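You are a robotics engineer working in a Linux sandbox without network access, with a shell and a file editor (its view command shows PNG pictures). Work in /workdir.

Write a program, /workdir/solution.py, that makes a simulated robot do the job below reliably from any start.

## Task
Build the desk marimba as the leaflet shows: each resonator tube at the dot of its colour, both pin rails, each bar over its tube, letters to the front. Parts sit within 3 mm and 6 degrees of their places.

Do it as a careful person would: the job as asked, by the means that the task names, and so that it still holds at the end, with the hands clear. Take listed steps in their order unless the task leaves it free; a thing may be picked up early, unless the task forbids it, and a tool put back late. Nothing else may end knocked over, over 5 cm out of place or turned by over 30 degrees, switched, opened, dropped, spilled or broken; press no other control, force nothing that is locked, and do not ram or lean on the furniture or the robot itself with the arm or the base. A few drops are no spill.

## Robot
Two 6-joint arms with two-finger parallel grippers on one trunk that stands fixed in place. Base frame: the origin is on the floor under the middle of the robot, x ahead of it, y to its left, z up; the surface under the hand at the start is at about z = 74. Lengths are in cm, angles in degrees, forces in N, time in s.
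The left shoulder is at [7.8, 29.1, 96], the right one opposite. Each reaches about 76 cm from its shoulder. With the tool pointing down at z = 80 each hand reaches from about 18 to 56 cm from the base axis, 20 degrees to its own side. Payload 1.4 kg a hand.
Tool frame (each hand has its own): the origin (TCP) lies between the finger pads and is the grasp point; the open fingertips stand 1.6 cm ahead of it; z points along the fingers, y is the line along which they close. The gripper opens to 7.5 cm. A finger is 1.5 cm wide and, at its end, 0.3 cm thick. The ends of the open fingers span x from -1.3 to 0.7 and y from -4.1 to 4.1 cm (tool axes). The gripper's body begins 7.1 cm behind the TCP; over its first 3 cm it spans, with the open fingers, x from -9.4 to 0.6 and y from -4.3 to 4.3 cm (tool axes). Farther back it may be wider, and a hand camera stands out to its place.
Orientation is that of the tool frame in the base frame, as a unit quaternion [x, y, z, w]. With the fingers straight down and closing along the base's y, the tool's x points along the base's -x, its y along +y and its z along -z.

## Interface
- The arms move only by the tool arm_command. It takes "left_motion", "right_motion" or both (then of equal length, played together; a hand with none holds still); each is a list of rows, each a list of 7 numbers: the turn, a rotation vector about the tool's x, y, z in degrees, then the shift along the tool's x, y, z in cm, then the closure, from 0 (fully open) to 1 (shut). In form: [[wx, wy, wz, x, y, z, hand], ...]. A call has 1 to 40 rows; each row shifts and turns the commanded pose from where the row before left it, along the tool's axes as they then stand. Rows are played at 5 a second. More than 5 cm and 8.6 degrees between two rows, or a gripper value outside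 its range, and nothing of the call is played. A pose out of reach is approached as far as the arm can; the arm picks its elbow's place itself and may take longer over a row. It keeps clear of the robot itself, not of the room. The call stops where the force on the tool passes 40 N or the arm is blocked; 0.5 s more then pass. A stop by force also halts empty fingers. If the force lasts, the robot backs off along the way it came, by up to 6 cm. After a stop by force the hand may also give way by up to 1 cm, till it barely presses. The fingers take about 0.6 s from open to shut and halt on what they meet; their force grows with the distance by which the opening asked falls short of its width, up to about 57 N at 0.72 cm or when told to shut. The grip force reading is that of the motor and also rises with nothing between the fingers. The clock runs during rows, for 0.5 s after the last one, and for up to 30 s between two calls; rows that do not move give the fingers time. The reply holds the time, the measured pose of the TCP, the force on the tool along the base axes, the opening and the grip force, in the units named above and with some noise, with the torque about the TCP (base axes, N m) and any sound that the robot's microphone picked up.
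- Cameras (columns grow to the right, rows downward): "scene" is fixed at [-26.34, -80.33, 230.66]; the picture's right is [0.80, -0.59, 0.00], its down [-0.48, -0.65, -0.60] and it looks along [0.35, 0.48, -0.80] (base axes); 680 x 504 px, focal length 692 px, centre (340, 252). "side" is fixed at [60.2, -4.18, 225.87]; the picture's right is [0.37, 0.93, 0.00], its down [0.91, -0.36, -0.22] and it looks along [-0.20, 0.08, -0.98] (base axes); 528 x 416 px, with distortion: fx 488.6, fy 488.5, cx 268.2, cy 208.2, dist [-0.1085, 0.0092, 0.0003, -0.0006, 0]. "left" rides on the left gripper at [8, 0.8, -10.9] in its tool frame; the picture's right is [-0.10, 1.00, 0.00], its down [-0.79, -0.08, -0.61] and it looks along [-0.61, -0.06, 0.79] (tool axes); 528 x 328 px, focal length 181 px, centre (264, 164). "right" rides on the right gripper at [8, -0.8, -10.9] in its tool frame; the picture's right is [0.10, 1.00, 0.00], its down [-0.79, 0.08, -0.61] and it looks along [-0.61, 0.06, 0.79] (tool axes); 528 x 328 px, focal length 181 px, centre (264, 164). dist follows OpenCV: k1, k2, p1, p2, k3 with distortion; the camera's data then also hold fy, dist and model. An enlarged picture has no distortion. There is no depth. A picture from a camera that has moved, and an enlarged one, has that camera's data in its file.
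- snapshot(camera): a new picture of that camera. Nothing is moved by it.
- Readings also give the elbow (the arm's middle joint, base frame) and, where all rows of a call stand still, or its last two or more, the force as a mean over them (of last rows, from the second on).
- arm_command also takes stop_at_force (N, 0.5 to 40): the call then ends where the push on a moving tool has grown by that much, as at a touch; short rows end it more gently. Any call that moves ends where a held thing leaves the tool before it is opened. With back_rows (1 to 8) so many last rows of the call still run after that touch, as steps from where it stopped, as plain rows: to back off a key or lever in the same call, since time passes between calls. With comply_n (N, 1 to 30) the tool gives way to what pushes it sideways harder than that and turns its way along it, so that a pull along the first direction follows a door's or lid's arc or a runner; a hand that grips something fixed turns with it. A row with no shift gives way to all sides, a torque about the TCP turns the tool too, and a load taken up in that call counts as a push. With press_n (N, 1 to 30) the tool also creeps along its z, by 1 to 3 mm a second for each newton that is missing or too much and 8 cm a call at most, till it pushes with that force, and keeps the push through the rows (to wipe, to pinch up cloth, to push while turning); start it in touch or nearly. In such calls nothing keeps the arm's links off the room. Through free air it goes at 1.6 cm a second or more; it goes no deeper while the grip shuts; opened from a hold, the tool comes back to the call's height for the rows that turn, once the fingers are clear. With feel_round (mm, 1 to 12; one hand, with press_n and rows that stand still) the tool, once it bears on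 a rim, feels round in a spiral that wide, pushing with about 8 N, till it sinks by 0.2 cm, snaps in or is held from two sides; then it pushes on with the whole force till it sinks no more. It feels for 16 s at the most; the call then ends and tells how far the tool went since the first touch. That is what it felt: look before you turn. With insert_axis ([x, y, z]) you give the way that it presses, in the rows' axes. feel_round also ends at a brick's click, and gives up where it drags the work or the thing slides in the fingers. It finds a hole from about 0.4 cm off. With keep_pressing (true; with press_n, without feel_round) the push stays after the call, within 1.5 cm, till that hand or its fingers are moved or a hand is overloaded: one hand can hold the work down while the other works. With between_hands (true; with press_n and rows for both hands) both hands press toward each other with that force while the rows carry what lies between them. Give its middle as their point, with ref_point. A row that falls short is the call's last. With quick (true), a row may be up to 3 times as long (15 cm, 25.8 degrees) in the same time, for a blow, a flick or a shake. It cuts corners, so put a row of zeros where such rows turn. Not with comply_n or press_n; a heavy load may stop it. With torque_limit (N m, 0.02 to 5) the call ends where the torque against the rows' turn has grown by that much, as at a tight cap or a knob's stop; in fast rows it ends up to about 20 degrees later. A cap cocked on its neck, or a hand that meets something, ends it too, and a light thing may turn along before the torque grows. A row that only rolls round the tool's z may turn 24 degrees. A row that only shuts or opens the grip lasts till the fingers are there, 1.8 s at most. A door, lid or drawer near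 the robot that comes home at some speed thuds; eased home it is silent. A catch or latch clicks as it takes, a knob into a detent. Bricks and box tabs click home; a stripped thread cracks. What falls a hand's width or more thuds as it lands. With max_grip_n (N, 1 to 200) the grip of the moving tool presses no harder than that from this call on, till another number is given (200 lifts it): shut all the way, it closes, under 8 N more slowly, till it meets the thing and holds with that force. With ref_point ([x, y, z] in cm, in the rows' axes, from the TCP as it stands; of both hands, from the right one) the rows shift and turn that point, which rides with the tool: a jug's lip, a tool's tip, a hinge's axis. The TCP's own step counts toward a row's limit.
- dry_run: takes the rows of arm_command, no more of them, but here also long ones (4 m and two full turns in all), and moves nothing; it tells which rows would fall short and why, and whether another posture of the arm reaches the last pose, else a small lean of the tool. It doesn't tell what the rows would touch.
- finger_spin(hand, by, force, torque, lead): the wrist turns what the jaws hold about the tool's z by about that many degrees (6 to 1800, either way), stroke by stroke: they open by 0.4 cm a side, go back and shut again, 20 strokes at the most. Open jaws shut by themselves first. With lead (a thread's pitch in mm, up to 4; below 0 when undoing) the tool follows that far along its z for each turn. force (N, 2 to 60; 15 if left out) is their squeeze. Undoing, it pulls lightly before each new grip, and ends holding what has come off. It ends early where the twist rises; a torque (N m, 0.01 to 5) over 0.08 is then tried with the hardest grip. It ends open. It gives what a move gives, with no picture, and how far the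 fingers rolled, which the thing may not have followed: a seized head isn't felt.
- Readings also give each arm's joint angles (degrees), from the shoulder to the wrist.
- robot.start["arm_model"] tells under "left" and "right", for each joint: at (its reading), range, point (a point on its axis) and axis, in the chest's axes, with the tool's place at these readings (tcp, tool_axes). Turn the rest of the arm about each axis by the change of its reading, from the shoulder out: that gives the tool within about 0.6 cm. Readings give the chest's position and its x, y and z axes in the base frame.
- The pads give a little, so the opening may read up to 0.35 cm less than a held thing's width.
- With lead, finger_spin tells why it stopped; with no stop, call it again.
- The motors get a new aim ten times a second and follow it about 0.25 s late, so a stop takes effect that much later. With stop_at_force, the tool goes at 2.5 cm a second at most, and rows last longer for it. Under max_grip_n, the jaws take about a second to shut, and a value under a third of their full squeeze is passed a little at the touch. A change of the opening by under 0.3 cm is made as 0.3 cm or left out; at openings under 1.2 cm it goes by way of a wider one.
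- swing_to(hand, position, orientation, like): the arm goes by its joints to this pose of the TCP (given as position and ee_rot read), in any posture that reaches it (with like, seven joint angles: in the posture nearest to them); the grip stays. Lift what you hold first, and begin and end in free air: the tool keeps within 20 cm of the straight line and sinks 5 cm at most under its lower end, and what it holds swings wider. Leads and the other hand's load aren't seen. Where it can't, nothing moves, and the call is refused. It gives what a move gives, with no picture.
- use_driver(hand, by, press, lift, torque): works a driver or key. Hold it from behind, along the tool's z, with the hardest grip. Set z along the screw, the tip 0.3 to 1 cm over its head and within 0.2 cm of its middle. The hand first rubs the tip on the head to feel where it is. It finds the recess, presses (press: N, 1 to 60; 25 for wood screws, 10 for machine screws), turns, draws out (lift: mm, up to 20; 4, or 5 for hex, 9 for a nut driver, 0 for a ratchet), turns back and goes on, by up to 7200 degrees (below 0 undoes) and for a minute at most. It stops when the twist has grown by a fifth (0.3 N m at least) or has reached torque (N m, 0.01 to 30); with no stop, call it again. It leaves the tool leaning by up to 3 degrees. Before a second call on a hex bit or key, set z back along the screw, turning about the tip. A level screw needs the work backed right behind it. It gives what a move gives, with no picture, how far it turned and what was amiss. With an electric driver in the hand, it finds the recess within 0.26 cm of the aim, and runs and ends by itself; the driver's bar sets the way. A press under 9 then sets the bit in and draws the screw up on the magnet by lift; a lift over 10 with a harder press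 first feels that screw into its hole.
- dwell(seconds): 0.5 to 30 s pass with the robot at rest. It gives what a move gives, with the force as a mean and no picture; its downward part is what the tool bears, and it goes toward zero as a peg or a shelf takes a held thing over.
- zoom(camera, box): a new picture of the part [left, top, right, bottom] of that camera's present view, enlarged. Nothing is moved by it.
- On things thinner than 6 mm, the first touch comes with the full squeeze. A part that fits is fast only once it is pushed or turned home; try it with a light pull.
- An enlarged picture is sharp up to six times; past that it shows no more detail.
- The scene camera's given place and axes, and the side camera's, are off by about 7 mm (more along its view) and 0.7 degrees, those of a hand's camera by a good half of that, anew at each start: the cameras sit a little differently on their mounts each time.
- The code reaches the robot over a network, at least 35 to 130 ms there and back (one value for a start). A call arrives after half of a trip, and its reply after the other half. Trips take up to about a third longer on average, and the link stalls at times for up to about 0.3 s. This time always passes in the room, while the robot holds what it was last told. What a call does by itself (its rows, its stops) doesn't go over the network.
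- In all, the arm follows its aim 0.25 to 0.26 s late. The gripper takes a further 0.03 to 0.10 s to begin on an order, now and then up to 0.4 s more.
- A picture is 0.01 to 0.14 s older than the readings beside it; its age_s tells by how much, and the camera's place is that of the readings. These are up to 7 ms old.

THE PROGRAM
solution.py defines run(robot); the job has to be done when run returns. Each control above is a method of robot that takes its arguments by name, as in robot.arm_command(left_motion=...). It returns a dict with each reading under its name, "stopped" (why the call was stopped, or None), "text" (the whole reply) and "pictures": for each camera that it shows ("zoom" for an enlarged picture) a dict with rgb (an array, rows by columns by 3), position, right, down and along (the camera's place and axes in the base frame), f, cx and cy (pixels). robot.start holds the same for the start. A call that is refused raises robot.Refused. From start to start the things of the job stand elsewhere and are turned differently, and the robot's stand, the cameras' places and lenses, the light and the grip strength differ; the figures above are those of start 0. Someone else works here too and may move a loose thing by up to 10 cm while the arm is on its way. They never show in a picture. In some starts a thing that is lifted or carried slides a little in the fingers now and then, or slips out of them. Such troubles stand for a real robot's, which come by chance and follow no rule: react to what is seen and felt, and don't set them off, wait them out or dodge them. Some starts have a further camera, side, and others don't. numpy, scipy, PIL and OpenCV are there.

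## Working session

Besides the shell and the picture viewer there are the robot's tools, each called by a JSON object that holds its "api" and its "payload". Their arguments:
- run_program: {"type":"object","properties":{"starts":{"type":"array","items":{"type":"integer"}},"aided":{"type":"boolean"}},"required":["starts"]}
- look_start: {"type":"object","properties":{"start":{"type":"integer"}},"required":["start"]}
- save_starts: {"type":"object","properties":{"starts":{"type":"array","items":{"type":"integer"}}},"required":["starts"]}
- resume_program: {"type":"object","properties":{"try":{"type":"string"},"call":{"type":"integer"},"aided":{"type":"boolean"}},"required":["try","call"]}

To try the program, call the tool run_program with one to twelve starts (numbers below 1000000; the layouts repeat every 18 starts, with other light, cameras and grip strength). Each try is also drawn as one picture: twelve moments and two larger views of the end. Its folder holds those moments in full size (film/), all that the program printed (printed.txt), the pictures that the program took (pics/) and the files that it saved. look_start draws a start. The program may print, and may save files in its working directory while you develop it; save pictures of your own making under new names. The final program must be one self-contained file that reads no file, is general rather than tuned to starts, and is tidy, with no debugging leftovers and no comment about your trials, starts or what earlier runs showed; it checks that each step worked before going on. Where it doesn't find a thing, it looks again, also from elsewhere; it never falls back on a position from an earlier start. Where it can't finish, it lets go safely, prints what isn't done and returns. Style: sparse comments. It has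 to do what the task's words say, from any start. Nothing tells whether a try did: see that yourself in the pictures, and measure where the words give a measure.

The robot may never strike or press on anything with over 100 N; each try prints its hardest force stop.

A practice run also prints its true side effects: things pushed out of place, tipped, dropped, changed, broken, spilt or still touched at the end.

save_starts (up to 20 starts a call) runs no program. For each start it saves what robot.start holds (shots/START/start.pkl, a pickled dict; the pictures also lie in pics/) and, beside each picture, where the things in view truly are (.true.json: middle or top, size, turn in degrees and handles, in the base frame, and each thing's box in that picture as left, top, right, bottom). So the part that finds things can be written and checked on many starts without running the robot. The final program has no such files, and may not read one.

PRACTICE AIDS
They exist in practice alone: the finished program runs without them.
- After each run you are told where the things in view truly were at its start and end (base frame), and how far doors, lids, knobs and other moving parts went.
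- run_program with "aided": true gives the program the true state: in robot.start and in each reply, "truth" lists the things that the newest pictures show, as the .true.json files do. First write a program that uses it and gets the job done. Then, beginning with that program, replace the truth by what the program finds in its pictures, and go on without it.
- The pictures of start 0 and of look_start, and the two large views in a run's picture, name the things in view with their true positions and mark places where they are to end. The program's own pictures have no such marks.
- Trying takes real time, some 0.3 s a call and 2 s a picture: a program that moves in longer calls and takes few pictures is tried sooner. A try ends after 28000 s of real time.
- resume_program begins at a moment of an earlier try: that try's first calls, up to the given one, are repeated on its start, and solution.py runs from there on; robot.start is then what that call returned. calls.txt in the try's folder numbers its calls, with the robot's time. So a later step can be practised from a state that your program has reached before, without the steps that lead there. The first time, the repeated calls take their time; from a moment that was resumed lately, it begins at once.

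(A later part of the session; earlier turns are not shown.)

```bash
cd /workdir && cat src/f_*.py src/g_*.py
```

```text
# ---------------------------------------------------------------- what is where

RESTING = [0, 1, 5]
DESK_WIDTH = 117.0
FAIR, GOOD = 0.62, 0.74
ROBOT = [box(BLACK, 0, 0, *2 * BASE_PLATE[1, :2], *BASE_PLATE[:, 2])], np.eye(4)


def clearance(solid, points):
    """Distance of points from a solid and from the space under it."""
    flat = np.abs(points[..., :2] - (solid.x, solid.y))
    side = norm(flat) - solid.half[0] if solid.round else norm(np.maximum(flat - solid.half, 0))
    return np.hypot(np.maximum(side, 0), np.maximum(points[..., 2] - solid.high, 0))


def off_table(pose):
    """Tilt about x and y, and height over the table."""
    return np.r_[np.degrees(np.cross(UP, pose[:3, 2]))[:2], pose[2, 3] - TABLE]


def level_error(fits, pivot, doubt):
    """Tilt about the pivot and height by which things that stand on the table seem to be off it."""
    error = np.zeros(3)
    for slack in (30, 10, 3, 1, 1):
        lhs, rhs = np.diag(1 / np.square(doubt)), np.zeros(3)
        for found in fits:
            if lean(found.pose) < 15:
                x, y, _ = np.radians(found.pose[:3, 3] - pivot)
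                rows = np.array([(1, 0, 0), (0, 1, 0), (y, -x, 1)])
                weight = np.linalg.inv(found.spread[np.ix_(RESTING, RESTING)] + np.diag((0.1, 0.1, 0.006)))
                off = off_table(found.pose) - rows @ error
                weight /= (1 + off @ weight @ off / (12 * slack ** 2)) ** 2
                lhs, rhs = lhs + rows.T @ weight @ rows, rhs + rows.T @ weight @ off_table(found.pose)
        error = np.linalg.solve(lhs, rhs)
    return error


def grounded(pose, spread, rest=np.eye(4)):
    """The likeliest pose at rest on the table, unless the thing plainly lies higher or otherwise."""
    base, lever = pose @ inverse(rest), np.eye(6)
    lever[3:, :3] = np.radians(np.cross(np.eye(3), (base - pose)[:3, 3])).T
    spread = lever @ spread @ lever.T
    off, doubt = off_table(base), spread[np.ix_(RESTING, RESTING)]
    if lean(base) > 20 or off[2] > -0.3 and off @ np.linalg.solve(doubt + np.diag((2, 2, 0.05)), off) > 14:
        return pose
    change = -spread[:, RESTING] @ np.linalg.solve(doubt + np.diag((0.02, 0.02, 0.001)), off)
    return planar(*(base[:2, 3] + change[3:5]), TABLE, heading(base[:3, 0]) + change[2]) @ rest


def best_of(fits):
    return max(filter(None, fits), key=lambda found: found.quality * found.count ** 0.15, default=None)


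def bare_ends(views, bar, pose):
    """For a bar that seems to lie face down: 1 if both ends are seen to be bare, -1 if one shows a dot, else 0."""
    bare = {}
    for view, side in itertools.product(views, (-1, 1)):
        dot, wood = (view.project(apply(pose, ring(0, side * (bar.high[1] - y), 0, 0.7, 10))) for y in (1.7, 4.2))
        if view.sees(dot).all() and view.sees(wood).all():
            chroma, brightness = shade(np.median(view.rgb[view.cells(np.array([dot, wood]))], 1))
            bare[side] = abs(chroma[0] - chroma[1]) < 0.1 and brightness[0] < brightness[1] + 0.22
    return len(bare) // 2 if all(bare.values()) else -1


def streaks(views, tube, pose):
    """How streaky, like bare metal, the pictures are where the body of a tube seen from its side would be."""
    middles, shown = apply(pose, grid([0], [0], tube.entry - np.array([1, 1.35, 1.7]))), []
    for view in views:
        across = unit(np.cross(pose[:3, 2], (view.pose - pose)[:3, 3]))
        pixels = view.project(middles[:, None] + np.outer(np.linspace(-1.8, 1.8, 13), across))
        (chroma, brightness), seen = shade(view.colours(pixels)), view.sees(pixels)
        grey = np.maximum(abs(chroma[:, 1:]), abs(chroma[:, :-1])) < 0.08
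        shown.extend((grey * np.tanh(abs(np.diff(brightness)) / 0.15))[seen[:, 1:] & seen[:, :-1]])
    return (sum(shown) + 2) / (len(shown) + 8)


class Desk:
    """The map of the kit, kept up from the hands' pictures."""

    def __init__(self):
        self.frame = Frame()
        self.tubes, self.rails, self.bars = [*map(Tube, range(8))], [Rail(1), Rail(-1)], [*map(Bar, range(8))]
        self.parts = self.tubes + self.rails + self.bars
        self.area = self.wall = None

    def known(self, but=None):
        return [b for b in [self.frame, *self.parts] if b.pose is not None and b is not but]

    @property
    def ceiling(self):
        return TABLE + BOARD_TOP + PIN_TOP + (2 if any(rail.seated for rail in self.rails) else 1)

    def carried_by(self, body):
        return [part for part in self.parts if part.seated and body is self.frame]

    def move(self, body, pose):
        body.pose = pose
        for part in self.carried_by(body):
            part.pose = pose @ part.seat

    def near_seat(self, part):
        return norm((self.frame.pose @ part.seat - part.pose)[:2, 3]) < 3

    def room(self, points, but=None):
        """Free distance round points, up to 4 cm."""
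        room = np.minimum(plate_room(points), np.minimum(self.wall - points[..., 1], 4))
        for body in self.known(but):
            shell = apply(body.pose, body.shell)
            low, high = shell.min(0) - 4, shell.max(0) + 4
            near = (points[..., 0] > low[0]) & (points[..., 1] > low[1]) & (points < high).all(-1)
            local = apply(inverse(body.pose), points[near])
            if lean(body.pose) < 20:
                apart = np.min([clearance(s, local) for s in body.solids if s.high - s.low > 0.1], 0)
            else:
                apart = norm(local - np.clip(local, body.low, body.high))
            room[near] = np.minimum(room[near], apart)
        return room

    def supported(self, part, pose):
        shell = apply(pose, part.shell)
        return min(shell[:, 2].min() - TABLE, self.room(shell, part).min()) < 2.5

    def refit(self, views, body, pose, loose, search):
        carried = self.carried_by(body)
        bodies = [(body.solids, np.eye(4), 0)]
        bodies += [(part.solids, part.seat, 0 if part in self.rails else 0.1) for part in carried]
        others = [(other.solids, other.pose) for other in self.known(body)
                  if other not in carried and not body.coincides(pose, other)]
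        found = fit(views, bodies, pose, loose, [*others, ROBOT], search)
        note_fit(views, body, [b[:2] for b in bodies], others, found)  #dbg
        return found

    def examine(self, views, body, guess, loose, search):
        """The body's fit near the guess, or None if it is not there."""
        found = self.refit(views, body, guess, loose, search)
        doubtful = body in self.rails or body is self.frame and not (found.quality > GOOD and found.hues > 0)
        # Pins and holes fit just as well a station farther on; only the ends and the colours tell.
        for step in (-PITCH, PITCH) if doubtful and found.quality > 0.3 else ():
            for _ in STATIONS:
                other = self.refit(views, body, found.pose @ planar(step, 0, 0), loose, 0.4)
                if other.score < found.score + 6 + 0.01 * found.count:
                    break
                found = other
        to_eye = unit((views[0].pose - found.pose)[:3, 3])
        if body in self.tubes and 45 < lean(found.pose) < 135 and abs(found.pose[:3, 2] @ to_eye) < 0.4:
            flipped = found.pose @ rigid(turn(180, 0, 0), (2 * body.entry + COLLAR) * UP)
            if streaks(views, body, flipped) > 1.3 * streaks(views, body, found.pose):
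                found = self.refit(views, body, flipped, loose, 0.4)
        if body in self.bars and lean(found.pose) > 90:
            found = found._replace(hues=bare_ends(views, body, found.pose) if found.quality > GOOD else -1)
        if found.quality > FAIR and any(body.coincides(found.pose, other) for other in self.known(body)):
            if body in self.rails or lean(found.pose) > 90:
                return None
            found = self.refit(views, body, found.pose, loose, 0.4)
        return found if found.quality > FAIR and found.count >= body.least_edges and found.hues >= 0 else None

    def track(self, views, body):
        """The body's fit near where it was."""
        fits = []
        for yaw, search in ((0, 1.4), (5, 1.4), (-5, 1.4), (0, 2.8)):
            guess = turned(body.pose, turn(0, 0, yaw), views[0].pose[:3, 3])
            fits += filter(None, [self.examine(views, body, guess, (4, 4, 5, 1.5, 1.5, 1), search)])
            if fits and fits[-1].quality > GOOD:
                break
        return max(fits, key=lambda found: found.quality, default=None)

    def detect(self, views, body, fallen=False):
        """The body's best fit anywhere in view; a fallen one may lie on its side or on the frame."""
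        def on_desk(points):
            if fallen:
                near = (points[:, 2] < TABLE + PLATE_TOP + 0.4) | (self.room(points - 2 * UP, body) < 4)
            else:
                near = body.pose is None or norm(points - body.centre) < 15 + norm(body.high)
            return near & (points[:, 0] > 10) & (points[:, 0] < 75) & (norm(points - views[0].pose[:3, 3]) < 62)

        def credible(found):
            return (found.score > 0.7 * body.least_edges and (found.hues or body in self.rails)
                    and np.trace(found.spread[3:5, 3:5]) < 1 and found.pose[2, 3] > TABLE - 3
                    and (not fallen or self.supported(body, found.pose)))

        lies = [lie for lie in body.lies if fallen or not lie.then]
        heights = (0, PLATE_TOP + 0.5, BOARD_TOP + PIN_TOP - 1) if fallen else (0,)
        guesses = [pose for lie, height in itertools.product(lies, heights) for pose in candidates(
            views[0], body.solids, raised(lie.rest, TABLE + height), lie.key, on_desk, 6 if lie.then else 3)]
        for bar in [part for part in self.carried_by(body) if isinstance(part, Bar)][::3]:
            guesses += [pose @ inverse(bar.seat) for pose in candidates(
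                views[0], bar.solids, planar(0, 0, TABLE + bar.seat[2, 3]), bar.lies[0].key, on_desk, 1)]
        loose = (15, 15, 15, 2, 2, 2) if fallen else (4, 4, 5, 2, 2, 1.5)
        fits = filter(None, (self.examine(views, body, guess, loose, 0.9) for guess in guesses))
        return best_of(filter(credible, fits))

    def recover(self, views, part):
        """The best fit of a part that may have fallen."""
        kept = part.pose is not None and self.supported(part, part.pose) and self.track(views, part)
        return best_of([kept, self.detect(views, part), self.detect(views, part, fallen=True)])

    def sits(self, views, part):
        """Whether the part is in its seat, in views that the frame was just fitted to; None if it is hidden."""
        seat = self.frame.pose @ part.seat
        found = self.refit(views, part, seat, (1, 1, 0.3, 0.05, 0.05, 0.3), 0.5)
        marks = part.feet + part.solids[0].high * UP
        off = apply(found.pose, marks) - apply(seat, marks)
        log("  sits", part.name, "%.2f/%d" % (found.quality, found.count), found.hues, *off)  #dbg
        if 0 < found.count < part.least_edges:
            return None
        return bool(found.quality > 0.55 and found.hues >= 0 and norm(off).max() < 0.3)

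    def observe(self, arm, views, wanted=(), fallen=False):
        """Updates the wanted bodies and those near the hand, levels the arm by them, returns those seen."""
        tcp = arm.pose[:3, 3]
        near = {}
        for body in self.known(arm.held):
            shell = apply(body.pose, body.shell)
            if not body.seated and views[0].sees(views[0].project(shell)).mean() > 0.3:
                near[body] = norm(shell - tcp).min()
        reach = 20 + 0.6 * (tcp[2] - TABLE)
        bodies = [*wanted, *(body for body in sorted(near, key=near.get)[:6] if near[body] < reach)]
        bodies += [rail for rail in self.rails if rail in near and set(wanted) & set(self.rails)]
        fits = {}
        lost = [body for body in wanted if fallen and body is not self.frame]
        for body in sorted(dict.fromkeys(bodies), key=lambda body: body.pose is None or body in lost):
            if body in lost:
                found = self.recover(views, body)
            else:
                found = body.pose is not None and self.track(views, body) or self.detect(views, body)
            if found:
                fits[body] = found
                self.move(body, found.pose)
            else:  #dbg
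                log("   missed", body.name)  #dbg
        error = level_error(fits.values(), tcp, (1.5, 1.5, 0.5) if len(arm.postures) > 2 else (4, 4, 1))
        mend = raised(turned(np.eye(4), turn(-error[0], -error[1], 0), tcp), -error[2])
        if fits:
            arm.learn(-error)
        for view in views:
            view.pose = arm.pose @ arm.mount
        if arm.held:
            arm.held.pose = arm.pose @ arm.grip
        log("  observe", arm.hand, "level", error, *(f"| {b.name} {f.quality:.2f}/{f.count} {off_table(mend @ f.pose)}" for b, f in fits.items()))  #dbg
        for body, found in fits.items():
            body.pose = mend @ found.pose
            body.find_lie()
            self.move(body, grounded(body.pose, found.spread, body.lie.rest))
        return list(fits)


# ---------------------------------------------------------------- choosing grasps

EXTRA_STOP = 5.0


def elbow_room(desk, hand, part, tools, gap):
    """The hand's least clearance in each pose, as a multiple of how far off it may be there."""
    local = gripper(gap)
    points = carry(tools, local)
    table = 3 * (points[..., 2] - TABLE) - 0.6 * np.maximum(norm(local) - 3, 0)
    room = np.minimum(desk.room(points, part), table)
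    motor = 1.5 * (desk.room(wrist_motor(hand, tools), part).min(1) - 2)
    plate = 0.3 + 1.5 * plate_room(carry(tools, gripper(FULL_GAP))).min(1)
    return np.min([(room / (0.1 + 0.06 * norm(local - PAD))).min(1), motor, plate], 0)


def free_places(desk, part, rest, headings, most):
    """Poses among the kit in which the part can be put down to be taken anew, and their costs."""
    low, high = desk.area.min(0), desk.area.max(0)
    spots = [p for p in grid(np.arange(22, desk.frame.pose[0, 3], 3.5), np.arange(low[1], high[1], 6), [TABLE])
             if cv2.pointPolygonTest(desk.area, tuple(p[:2]), True) > 1]
    poses = np.array([planar(*spot, yaw) for spot in spots for yaw in headings]) @ rest
    points = carry(poses, part.shell[apply(rest, part.shell)[:, 2] < 0.5])
    room = np.min([desk.room(points, part), (high + 3 - points[..., :2]).min(-1),
                   (points[..., :2] - (BASE_PLATE[1, 0], low[1] - 3)).min(-1)], (0, 2))
    cost = 4 * (1 - room / 4) ** 2 + norm(poses[:, :2, 3] - (desk.frame.pose[:2, 3] - (18, 0))) / 25
    free = np.flatnonzero(room > 0.9)
    best = free[np.argsort(cost[free])[:most]]
    return poses[best], cost[best]


def tipped(part, lie, angle):
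    """The part's pose, from its pose at rest, when it is tipped over one of its lower edges."""
    rot = turn(angle, 0, 0)
    return turned(np.eye(4), rot, part.shell[np.argmin(part.shell @ (lie.rest[2, :3] @ rot))])


def lowering(part, tip, grasp):
    """Tool poses about a righted part, from touching down to letting go.

    A part that touches down steeply is laid flat over its lower edge while it swivels in the fingers.
    """
    first = tipped(part, part.lie.then, tip) @ grasp
    last, poses = rigid(pointing(heading(first[:3, 1]) - 90, 25)), [first]
    for share in np.linspace(0, 1, 13)[1:] if abs(tip) > 45 else ():
        rot = blend(first, last, share)[:3, :3]
        hold = apply(tipped(part, part.lie.then, tip * (1 - 0.98 * share)) @ grasp, PAD)
        poses.append(rigid(rot, hold - rot @ PAD))
    return np.array(poses)


Goal = namedtuple("Goal", "pose final tip")


class Route:
    """The cheapest way of a part, by either hand and with up to two stops on the table.

    It ends in the part's seat or, if the part has fallen over, where it is righted.
    A makeshift's way ends at a stop of the main route.
    """

    def __init__(self, desk, arms, part, lie, main=None):
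        self.desk, self.arms, self.part, self.lie, self.main = desk, arms, part, lie, main

    def strain(self, arm, tools, rise):
        """How hard it is for the arm to come down to each tool pose from rise above it; inf if it can't."""
        shape, tools = tools.shape[:-2], tools.reshape(-1, 4, 4)
        cost = np.full(len(tools), np.inf)
        index = np.flatnonzero((reach_margin(arm.hand, tools) > -10) & (SIDE[arm.hand] * tools[:, 1, 3] > -22))
        for chunk in np.array_split(index, 1 + len(index) // 1500) if len(index) else ():
            low = tools[chunk]
            margin = np.minimum(arm.margin(low), arm.margin(planar(0, 0, rise) @ low) + 2)
            chunk, low, margin = chunk[margin > 0], low[margin > 0], margin[margin > 0]
            room = elbow_room(self.desk, arm.hand, self.part, low, self.lie.width + 0.2)
            cost[chunk] = (6 * np.maximum(1 - margin / 15, 0) ** 2 + 7 * np.maximum(1 - room / 3, 0) ** 2
                           + np.where(room > 0.3, 0, np.where(room > 0, 15, np.inf))
                           + 2 * (sight_room(planar(0, 0, 2) @ low, low[:, :3, 3] - 3 * UP) < 0.8)
                           + (norm(joint_angles(arm.hand, low)[:, 4:]) / 130) ** 2)
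        return cost.reshape(shape)

    def strains(self, poses):
        """By arm, pose, spin and grasp."""
        tools = (poses[:, None] @ self.lie.spins)[:, :, None] @ self.lie.grasps
        return np.array([self.strain(arm, tools, 3) for arm in self.arms])

    @cached_property
    def places_to_right(self):
        return free_places(self.desk, self.part, self.lie.then.rest, range(0, 360, 15), 1200)

    @property
    def ends(self):
        if self.main:
            return self.main.stops[0], self.main.stops[1] + EXTRA_STOP
        if self.lie.then:
            return self.places_to_right
        return self.desk.frame.pose @ self.part.seat @ self.lie.spins, np.zeros(len(self.lie.spins))

    def end_strains(self, arm, grasps, slack):
        """By tip, end and grasp."""
        part, (ends, costs) = self.part, self.ends
        if not self.lie.then:
            return self.strain(arm, planar(0, 0, 0.5) @ ends[:, None] @ grasps, part.entry + slack)[None]
        table = np.zeros((len(self.lie.tips), len(ends), len(grasps)))
        for cost, tip in zip(table, self.lie.tips):
            way = np.stack([lowering(part, tip, grasp)[::4] for grasp in grasps], 1)
            for tools, rise in zip(way, (self.desk.ceiling - TABLE + 3, 3, 3, 9) if len(way) > 1 else (9,)):
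                live = np.isfinite(cost)
                cost[live] = np.maximum(cost[live], self.strain(arm, (ends[:, None] @ tools)[live], rise))
            cost += costs[:, None] + abs(tip) / 10
        return table

    @cached_property
    def to_end(self):
        """By arm and grasp."""
        return np.array([self.end_strains(arm, self.lie.grasps, 2).min((0, 1), initial=np.inf)
                         for arm in self.arms]) + self.lie.awkward

    @cached_property
    def stops(self):
        """The stops, the cost from each on, and by arm and grasp the cost by way of the best stop."""
        headings = range(0, 360 // len(self.lie.spins), 30)
        poses, cost = free_places(self.desk, self.part, self.lie.rest, headings, 40 + 15 * len(headings))
        there, rest = self.strains(poses).min(2), self.to_end
        for _ in range(2):
            onward = cost + EXTRA_STOP + (there + (self.lie.awkward + rest)[:, None]).min((0, 2))
            by_stop = (there + onward[:, None]).min(1, initial=np.inf)
            rest = np.minimum(self.to_end, by_stop)
        return poses, onward, by_stop

    def first_grasp(self, used):
        """The cost, the arm, the part's pose in the spin that suits it, and the grasp; used ones are shunned."""
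        poses, grasps = self.part.pose @ self.lie.spins, self.lie.grasps
        here = self.strains(self.part.pose[None])[:, 0] + self.lie.awkward
        for arm, tool in used:
            unlike = norm((poses[:, None] @ grasps - tool) @ np.r_[CAMERA_BLOCK, 1])
            here[self.arms.index(arm)] += 4 * np.exp(-(unlike / 4) ** 2)
        total = here + self.to_end[:, None]
        if total.min() > here.min() + self.to_end.min() + EXTRA_STOP:
            total = np.minimum(total, here + self.stops[2][:, None])
        arm, spin, grasp = np.unravel_index(total.argmin(), total.shape)
        return total.min(), self.arms[arm], poses[spin], grasps[grasp]

    def grasp_of(self, arm):
        """The grasp as it is seen, less what may be an error of sight, and how awkward it is."""
        grasp = inverse(arm.grip)
        apart = self.lie.grasps - grasp
        like = np.argmin(norm(apart @ np.r_[CAMERA_BLOCK, 1]) + norm(apart[:, :3, 3]))
        return shifted(grasp, apart[like, :3, 3].clip(-0.5, 0.5)), self.lie.awkward[like]

    def best_stop(self, arm):
        """The best stop for the part as the arm now holds it, if any, and the cost by way of it."""
        stops = self.stops[0][:, None] @ self.lie.spins
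        cost = self.strain(arm, stops @ self.grasp_of(arm)[0], 3) + self.stops[1].clip(0, 99)[:, None]
        if not np.isfinite(cost).any():
            return None, np.inf
        return stops[np.unravel_index(cost.argmin(), cost.shape)], cost.min()

    def goal(self, arm):
        """Where the arm best takes the part as it now holds it."""
        grasp, awkward = self.grasp_of(arm)
        direct = self.end_strains(arm, grasp[None], 1)[..., 0] + awkward - 2
        log("destination direct %.1f best %.1f" % (direct.min(), self.to_end.min()))  #dbg
        if direct.min() > self.to_end.min() + EXTRA_STOP:
            stop, cost = self.best_stop(arm)
            if cost < direct.min():
                return Goal(stop, False, 0)
        if not np.isfinite(direct.min()):
            raise Setback(f"the {self.part.name} cannot be taken anywhere as it is held")
        tip, end = np.unravel_index(direct.argmin(), direct.shape)
        return Goal(self.ends[0][end], True, self.lie.tips[tip] if self.lie.then else 0)


def plan(desk, arms, part, used):
    """The part's best route, and the arm, pose and grasp that it begins with."""
    main = Route(desk, arms, part, part.lie)
    routes = [main, *(Route(desk, arms, part, lie, main) for lie in part.lie.makeshifts)]
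    starts = {route: route.first_grasp(used) for route in routes}
    route = min(routes, key=lambda route: starts[route][0])
    cost, arm, pose, grasp = starts[route]
    if not np.isfinite(cost):
        raise Setback(f"no way to take the {part.name} to its place")
    part.width = route.lie.width
    log("plan", part.name, part.lies.index(part.lie), arm.hand, show(pose @ grasp), "makeshift", routes.index(route), "totals", np.array([s[0] for s in starts.values()]))  #dbg
    return route, arm, pose, grasp
```

```bash
cd /workdir && cat src/h_*.py; cat dev/x_drop.py dev/x_bars.py dev/x_make.py
```

```text
# ---------------------------------------------------------------- the job

# Places to look from, for the left hand: x, y, z, yaw and tilt.
LOOKOUTS = [(26, 38, 98, 0, 0), (26, 12, 98, 0, 0), (41, 37, 97, 0, 8), (30, 22, 94, -80, 10),
            (24, 36, 95, 0, -12), (40, 14, 97, -20, 12), (36, 30, 96, 50, 10), (48, 30, 94, -15, 15)]
SWIVEL_GRIP = 6


def close_ups(part):
    return HALVES if isinstance(part, Rail) else [MIDDLE]


class Job:
    def __init__(self, robot):
        self.desk = Desk()
        self.arms = [Arm(robot, hand) for hand in HANDS]
        self.mishaps = (Setback, robot.Refused, np.linalg.LinAlgError)
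        self.lookouts = [(arm, rigid(pointing(SIDE[arm.hand] * yaw, tilt), (x, SIDE[arm.hand] * y, z)))
                         for x, y, z, yaw, tilt in LOOKOUTS for arm in self.arms]
        self.tried, self.sought, self.source = set(), Counter(), None

    def park(self, arm):
        if norm(arm.pose[:3, 3] - arm.home[:3, 3]) > 3:
            try:
                arm.travel(arm.home, self.desk.ceiling)
            except Setback:
                if arm.pose[2, 3] < self.desk.ceiling:
                    raise
                arm.swing_home()

    def go_over(self, arm, target):
        for other in self.arms:
            if other is not arm:
                self.park(other)
        arm.travel(target, self.desk.ceiling)

    def search(self, wanted, fallen=False, least=0):
        """Looks from one place after another until all the wanted bodies are seen; returns the others.

        Places near where a body was come first, unless it has been sought from there before.
        """
        first = wanted[0]
        order = [i for i, (arm, _) in enumerate(self.lookouts) if not arm.held]
        if first.pose is not None:
            aims = [apply(place, (-6, 0, 20)) - first.centre for _, place in self.lookouts]
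            order.sort(key=lambda i: norm(aims[i][:2]) + 8 * self.sought[first, i] ** 2)
        for count, i in enumerate(order):
            if not wanted and count >= least:
                break
            arm, place = self.lookouts[i]
            self.sought[first, i] += 1
            try:
                self.go_over(arm, place)
            except Setback as setback:
                print(f"While looking round: {setback}")
                self.park(arm)
            if arm.opening < FULL_GAP:
                arm.open_to(FULL_GAP)
            seen = self.desk.observe(arm, arm.look(WHOLE, *HALVES), wanted, fallen)
            wanted = [body for body in wanted if body not in seen]
        return wanted

    def survey(self):
        desk = self.desk
        for arm in self.arms:
            arm.calibrate()
        if desk.frame in self.search([desk.frame, *desk.parts], least=6):
            raise Setback("the frame was not found")
        corners = np.vstack([apply(body.pose, body.shell) for body in desk.known()])
        desk.area = cv2.convexHull(corners[:, :2].astype(np.float32))[:, 0]
        sideways = corners[:, 1]
        middles = desk.frame.pose[1, 3], sideways.mean(), (sideways.min() + sideways.max()) / 2
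        desk.wall = np.median(middles) + DESK_WIDTH / 2
        log_map(self)  #dbg

    def sees(self, arm, body, crop=WHOLE):
        """Looks for the body from where the hand is, and once more in more detail if need be."""
        looks = [crop], [WHOLE, MIDDLE, FINGERTIPS]
        return any(body in self.desk.observe(arm, arm.look(*crops), [body]) for crops in looks)

    def opening_for(self, part, tool):
        """The widest opening that leaves the fingers as much room outside as inside."""
        for extra in (2.4, 1.8, 1.3, 0.9, 0.6):
            if self.desk.room(apply(tool, gripper(part.width + extra)), part).min() > 0.4 * extra:
                return min(part.width + extra, FULL_GAP)
        return part.width + 0.35

    def vantage(self, arm, part, tool, height):
        """A pose over the tool pose or, if the robot's base plate hides the part from there, farther out."""
        over = arm.over(tool, height)
        poses = np.array([shifted(over, (out, 0, 0)) for out in np.arange(0, 14, 0.1)])
        first = np.argmax(np.minimum(sight_room(poses, tool[:3, 3] - 3 * UP), 0.8))
        pose = poses[first]
        while first and self.desk.room(apply(pose, arm.outside), part).min() < min(0.03 * first, 0.7):
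            pose = raised(pose, 0.3)
        return arm.within_reach(pose, 0) if first else over

    def pick(self, arm, route, grasp):
        """Takes the part; returns False if it lies so differently that the grasp must be chosen anew."""
        part, planned = route.part, route.part.pose @ grasp
        self.go_over(arm, self.vantage(arm, part, planned, 8))
        for crop, height in ((WHOLE, 4.0), (WHOLE, 1.7), *3 * [(MIDDLE, 1.7)]):
            if not self.sees(arm, part, crop):
                raise Setback(f"the {part.name} is not where it was")
            poses = part.pose @ part.lie.spins
            part.pose = poses[np.argmax((poses @ grasp)[:, :3, 1] @ planned[:3, 1])]
            target = part.pose @ grasp
            change = inverse(planned) @ target
            off = (self.vantage(arm, part, target, 1.7) - arm.pose)[:3, 3]
            log("  pick", height, "off", off, turn_of(inverse(arm.pose) @ target), "change", change[:3, 3], turn_of(change))  #dbg
            if (norm(change[:3, 3]) > 3.5 or norm(turn_of(change)) > 12
                    or not np.isfinite(route.strain(arm, target, 1.5))):
                return False
            above = (arm.pose - target)[2, 3]
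            heights = np.linspace(above, height, 2 + int(above / 4))
            if norm(off * (1, 1, 0.4)) < 0.35:
                break
            arm.opening = max(self.opening_for(part, target), part.width + 0.8)
            way = [self.vantage(arm, part, target, h) for h in heights]
            arm.follow(way, 2)
            if (arm.pose - way[-1])[2, 3] > 1.5:
                raise Setback(f"something is in the way to the {part.name}")
        if norm((target - arm.pose)[:2, 3]) > 0.4:
            arm.follow([arm.over(target, h) for h in heights], 1.2)
        if norm((arm.over(target, 1.7) - arm.pose)[:3, 3]) > 1.2:
            raise Setback(f"the hand did not get over the {part.name}")
        free = arm.force
        arm.follow([arm.over(target, 1.4), target], 1)
        if abs(arm.pose[2, 3] - target[2, 3]) > 0.1 and norm(arm.force - free) < 7:
            arm.follow([target], 1)
        log("  at", (target - arm.pose)[:3, 3], arm.force)  #dbg
        if norm((target - arm.pose)[:3, 3]) > 0.7:
            raise Setback(f"the fingers did not get round the {part.name}")
        arm.shut()
        log("  gap", arm.gap, arm.force)  #dbg
        if not -0.9 < arm.gap - part.width < 0.6:
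            raise Setback(f"the fingers missed the {part.name}")
        arm.held, arm.grip, self.source = part, inverse(arm.pose) @ part.pose, part.pose
        arm.grip[1, 3] = inverse(grasp)[1, 3]
        self.lift(arm)
        return True

    def lift(self, arm):
        """Draws the held part out from under the robot's plate if need be, lifts it and sees how it is held."""
        part, start = arm.held, arm.pose
        top = arm.over(start, 3)
        arm.follow([raised(top, -2.8), top] if top[0, 3] > start[0, 3] + 0.2 else [top], 1.5)
        if sight_room(arm.pose, arm.pose[:3, 3] - 3 * UP) < 0.8:
            arm.travel(arm.pose, self.desk.ceiling)
        for search in (0.6, 1.2):
            if self.check_grip(arm, arm.look(*close_ups(part)), (6, 3, 2, 0.15, 0.4, 0.4), search):
                return
        raise Setback(f"the {part.name} is not held as it should be")

    def check_grip(self, arm, views, loose, search):
        part = arm.held
        found = self.desk.refit(views, part, arm.pose @ arm.grip, loose, search)
        d = inverse(arm.pose @ arm.grip) @ found.pose  #dbg
        log("   grip %.2f/%d" % (found.quality, found.count), turn_of(d), d[:3, 3])  #dbg
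        seen = found.quality > 0.5 or isinstance(part, Tube) and found.score > 0
        if seen:
            part.pose, arm.grip = found.pose, inverse(arm.pose) @ found.pose
        return seen

    def release(self, arm):
        part = arm.held
        arm.open_to(self.opening_for(part, arm.pose))
        arm.follow([raised(arm.pose, 2), arm.over(arm.pose, 5)], 1.5)

    def put_down(self, arm, rest, tip=0):
        """Sets the held part on the table, tipped at first by so much; returns whether it is seen there."""
        def way():
            return rest @ (lowering(part, tip, inverse(arm.grip)) if tip else [inverse(arm.grip)])

        part = arm.held
        self.go_over(arm, way()[0])
        for height in (2.0, 0.0):
            views = arm.look(WHOLE)
            self.desk.observe(arm, views)
            guard = {} if self.check_grip(arm, views, (6, 2, 2, 0.1, 0.5, 0.5), 0.8) else {"stop_at_force": 15}
            first, *onward = way()
            down = [arm.over(first, h) for h in np.linspace((arm.pose - first)[2, 3], height, 3)]
            if onward and not height:
                arm.shut(SWIVEL_GRIP)
                down += onward
            arm.follow(down, 0.8 + height, **guard)
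        log("  put", show(part.pose), arm.force)  #dbg
        self.release(arm)
        part.pose = rest
        return part in self.desk.observe(arm, arm.look(WHOLE), [part])

    def offsets(self, arm, seat):
        """Looks; returns how far each foot of the held part is from its seat, in the frame's axes."""
        desk, part = self.desk, arm.held
        views = arm.look(*close_ups(part))
        if not (self.check_grip(arm, views, (2, 0.5, 0.5, 0.04, 0.2, 0.2), 0.4)
                or self.check_grip(arm, views, (12, 2, 2, 0.1, 1, 1), 1.4)):
            raise Setback(f"the {part.name} has shifted in the fingers")
        found = desk.refit(views, desk.frame, desk.frame.pose, (1, 1, 1, 0.3, 0.3, 0.3), 0.5)
        if found.quality < GOOD:
            found = desk.track(views, desk.frame) or desk.detect(views, desk.frame) or found
        if found.quality < 0.55:
            raise Setback("the frame is out of sight")
        desk.move(desk.frame, found.pose)
        off = apply(inverse(found.pose) @ part.pose, part.feet) - apply(seat, part.feet)
        log("  offsets %.2f/%d" % (found.quality, found.count), *(off - part.entry * UP), turn_of(inverse(seat) @ inverse(found.pose) @ part.pose), arm.force)  #dbg
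        return off

    def insert(self, arm, goal):
        """Lowers the held part into its seat by sight; where it meets something, it lifts and aims anew."""
        desk, part = self.desk, arm.held
        seat = inverse(desk.frame.pose) @ goal
        self.go_over(arm, raised(goal, part.entry + 3) @ inverse(arm.grip))
        if not self.sees(arm, desk.frame):
            raise Setback("the frame is not where it was")

        nudges = [np.zeros(2), np.zeros(2), *ring(0, 0, 0, 1.3 * part.play, 4)[[0, 2, 1, 3], :2]]
        aim, height, waits, free = part.entry + 1.3, np.inf, 0, arm.force[2]
        for _ in range(50):
            target = desk.frame.pose @ shifted(seat, (*nudges[0], aim)) @ inverse(arm.grip)
            if arm.margin(target) < -2:
                raise Setback(f"the place of the {part.name} is out of reach")
            if aim > part.entry:
                arm.settle(target, apply(arm.grip, part.feet), 0.8 * part.play if aim < part.entry + 0.5 else 0.5)
            else:
                arm.follow([target], 0.7)
            grip, off = arm.grip, self.offsets(arm, seat)
            last, height, push = height, off[:, 2].max(), arm.force[2] - free
            lagging = height > aim + 0.45 and (push > 4 or height > last - 0.3)
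            blocked = aim < part.entry and (push > 9 or lagging or norm(turn_of(inverse(grip) @ arm.grip)) > 3.5)
            if height < (min(1.6, part.entry - 0.8) if blocked else 0.35):
                return self.release(arm)
            if blocked:
                log("  BLOCKED")  #dbg
                arm.follow([arm.within_reach(raised(arm.pose, 1.0 + height - aim), -2)], 1.2)
                aim, waits = height + 0.35 if height < part.entry - 1 else part.entry + 0.3, 0
                if len(nudges) == 1:
                    break
                nudges.pop(0)
            elif aim > part.entry and waits < 4 and (height > part.entry + 0.7
                                                     or norm(off[:, :2] - nudges[0]).max() > part.play):
                aim, waits = part.entry + 0.3, waits + 1
            else:
                aim = max(0.1, height - (1.0 if height > part.entry - 0.6 else 1.6))
        raise Setback(f"the {part.name} does not go in")

    def inspect(self, arm, parts, *crops):
        """Sees which of the parts sit in their places."""
        views = arm.look(*crops)
        found = self.desk.track(views, self.desk.frame) or self.desk.detect(views, self.desk.frame)
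        if found:
            self.desk.move(self.desk.frame, found.pose)
            for part in parts:
                sits = self.desk.sits(views, part)
                part.seated = part.seated if sits is None else sits
            self.desk.move(self.desk.frame, grounded(found.pose, found.spread))

    def review(self, parts):
        """Inspects the parts from in front of the whole frame, and those that seem amiss from close by."""
        def look_at(spot, some, back, height, *crops):
            arm = self.arms[int(spot[1] < 0)]
            yaw = wrap(2 * heading(self.desk.frame.pose[:3, 1])) / 2
            self.go_over(arm, rigid(pointing(yaw, 16), apply(planar(*spot, TABLE, yaw), (-back, 0, height))))
            arm.open_to(FULL_GAP)
            self.inspect(arm, some, WHOLE, *crops)

        look_at(self.desk.frame.pose[:2, 3], parts, 7, 25, *HALVES)
        for part in parts:
            if not part.seated:
                look_at((self.desk.frame.pose @ part.seat)[:2, 3], [part], -2, 17, *close_ups(part))

    def withdraw(self, arm):
        """Ends a failed step with the hand empty and clear."""
        for attempt in range(4):
            try:
                if arm.held and attempt < 3:
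                    arm.travel(arm.pose, self.desk.ceiling)
                    route = Route(self.desk, self.arms, arm.held, arm.held.lie)
                    stop = None if attempt else route.best_stop(arm)[0]
                    self.put_down(arm, self.source if stop is None else stop)
                elif arm.opening == 0:
                    arm.open_to(arm.gap + 0.8)
                return arm.travel(arm.pose, self.desk.ceiling)
            except self.mishaps as mishap:
                print(f"While letting go: {mishap}")

    def fit_part(self, part):
        used, setbacks, lost = [], 0, part.pose is None or part in self.tried
        self.tried.add(part)
        for _ in range(16):
            arm = None
            try:
                if lost and part.pose is not None and self.desk.near_seat(part):
                    self.review([part])
                if part.seated or setbacks > 4 or lost and self.search([part], fallen=True):
                    return
                route, arm, part.pose, grasp = plan(self.desk, self.arms, part, used)
                used.append((arm, part.pose @ grasp))
                lost = False
                if not self.pick(arm, route, grasp):
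                    continue
                goal = route.goal(arm)
                if goal.final and not part.lie.then:
                    self.insert(arm, goal.pose)
                    self.inspect(arm, [part], *close_ups(part))
                    lost = not part.seated
                else:
                    lost = not self.put_down(arm, goal.pose, goal.tip) or goal.final
            except self.mishaps as mishap:
                print(f"{part.name}: {mishap}")
                if arm:
                    self.withdraw(arm)
                elif lost:
                    return
                setbacks, lost = setbacks + 1, True

    def build(self):
        self.survey()
        desk = self.desk
        rails = sorted(desk.rails, key=lambda rail: -(desk.frame.pose @ rail.seat)[0, 3])
        if all(rail.pose is not None for rail in rails):
            rails[0].pose, rails[1].pose = sorted((rail.pose for rail in rails), key=lambda pose: -pose[0, 3])
        for step in (desk.tubes, rails, desk.bars):
            if step[0].name.split()[1] not in KINDS: continue  #dbg
            for _ in range(3):
                for part in step:
                    if not part.seated:
                        log("=====", part.name)  #dbg
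                        self.fit_part(part)
                        log("=====", part.name, "seated" if part.seated else "FAILED")  #dbg
                self.review([part for part in step if part.seated])
                if all(part.seated for part in step):
                    break
                if GO_ON: break  #dbg
            else:
                raise Setback("a step of the leaflet could not be finished")

    def finish(self):
        for arm in sorted(self.arms, key=lambda arm: not arm.held):
            try:
                if arm.opening == 0:
                    self.withdraw(arm)
                self.park(arm)
            except Exception as error:
                print(f"The {arm.hand} hand is not parked: {error}")


def run(robot):
    job = Job(robot)
    try:
        job.build()
    except Exception as error:
        print(f"Stopped: {error}")
        log(traceback.format_exc())  #dbg
    job.finish()
    undone = [part.name for part in job.desk.parts if not part.seated]
    print("Not in place: " + ", ".join(undone) if undone else "The marimba is built.")
import os
_rng = np.random.default_rng(int.from_bytes(os.urandom(4), "little"))
DROPS = set()
_travel, _cmd = Arm.travel, None
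class Dropper:
    def __init__(s, robot): s.r = robot; s.armed = False
    def __getattr__(s, n): return getattr(s.r, n)
    def arm_command(s, **k):
        if s.armed:
            key = next(a for a in k if a.endswith("motion")); rows = k[key]
            i = int(_rng.uniform() ** 1.3 * max(len(rows) - 2, 1))
            for r in rows[i:i + 2]: r[6] = 1 - (s.armed.width + 0.9) / 7.5
            rows += [[0, 0, 0, 0, 0, 0, 1]] * min(4, 40 - len(rows))
            log("!! DROP", s.armed.name, i, len(rows)); s.armed = False
        return s.r.arm_command(**k)
def _t(self, target, level):
    if self.held in DROPS and norm((target - self.pose)[:3, 3]) > 3:
        DROPS.discard(self.held); self.robot.armed = self.held
    return _travel(self, target, level)
Arm.travel = _t
_job = Job.__init__
def _ji(self, robot):
    _job(self, Dropper(robot)); d = self.desk
    DROPS.update([*_rng.choice(d.tubes, NDROP[0], replace=False), *_rng.choice(d.rails, NDROP[1], replace=False), *_rng.choice(d.bars, NDROP[2], replace=False)])
Job.__init__ = _ji
NDROP = (2, 1, 2)
GO_ON = True
NDROP = (0, 1, 4); MAX_CALLS = 1100; GO_ON = False
NDROP = (4, 0, 0); MAX_CALLS = 1000
_FORCE = {}
_fg = Route.first_grasp
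def _f(self, used):
    r = _fg(self, used); lie = self.part.lie
    if lie.makeshifts:
        want = _FORCE.setdefault(self.part, [None, None, *lie.makeshifts][_rng.integers(2 + len(lie.makeshifts))])
        if self.lie is lie.makeshifts[-1]: _FORCE[self.part] = None
        if want and self.lie is not want: return (r[0] + 50, *r[1:])
    return r
Route.first_grasp = _f
GO_ON = False
```

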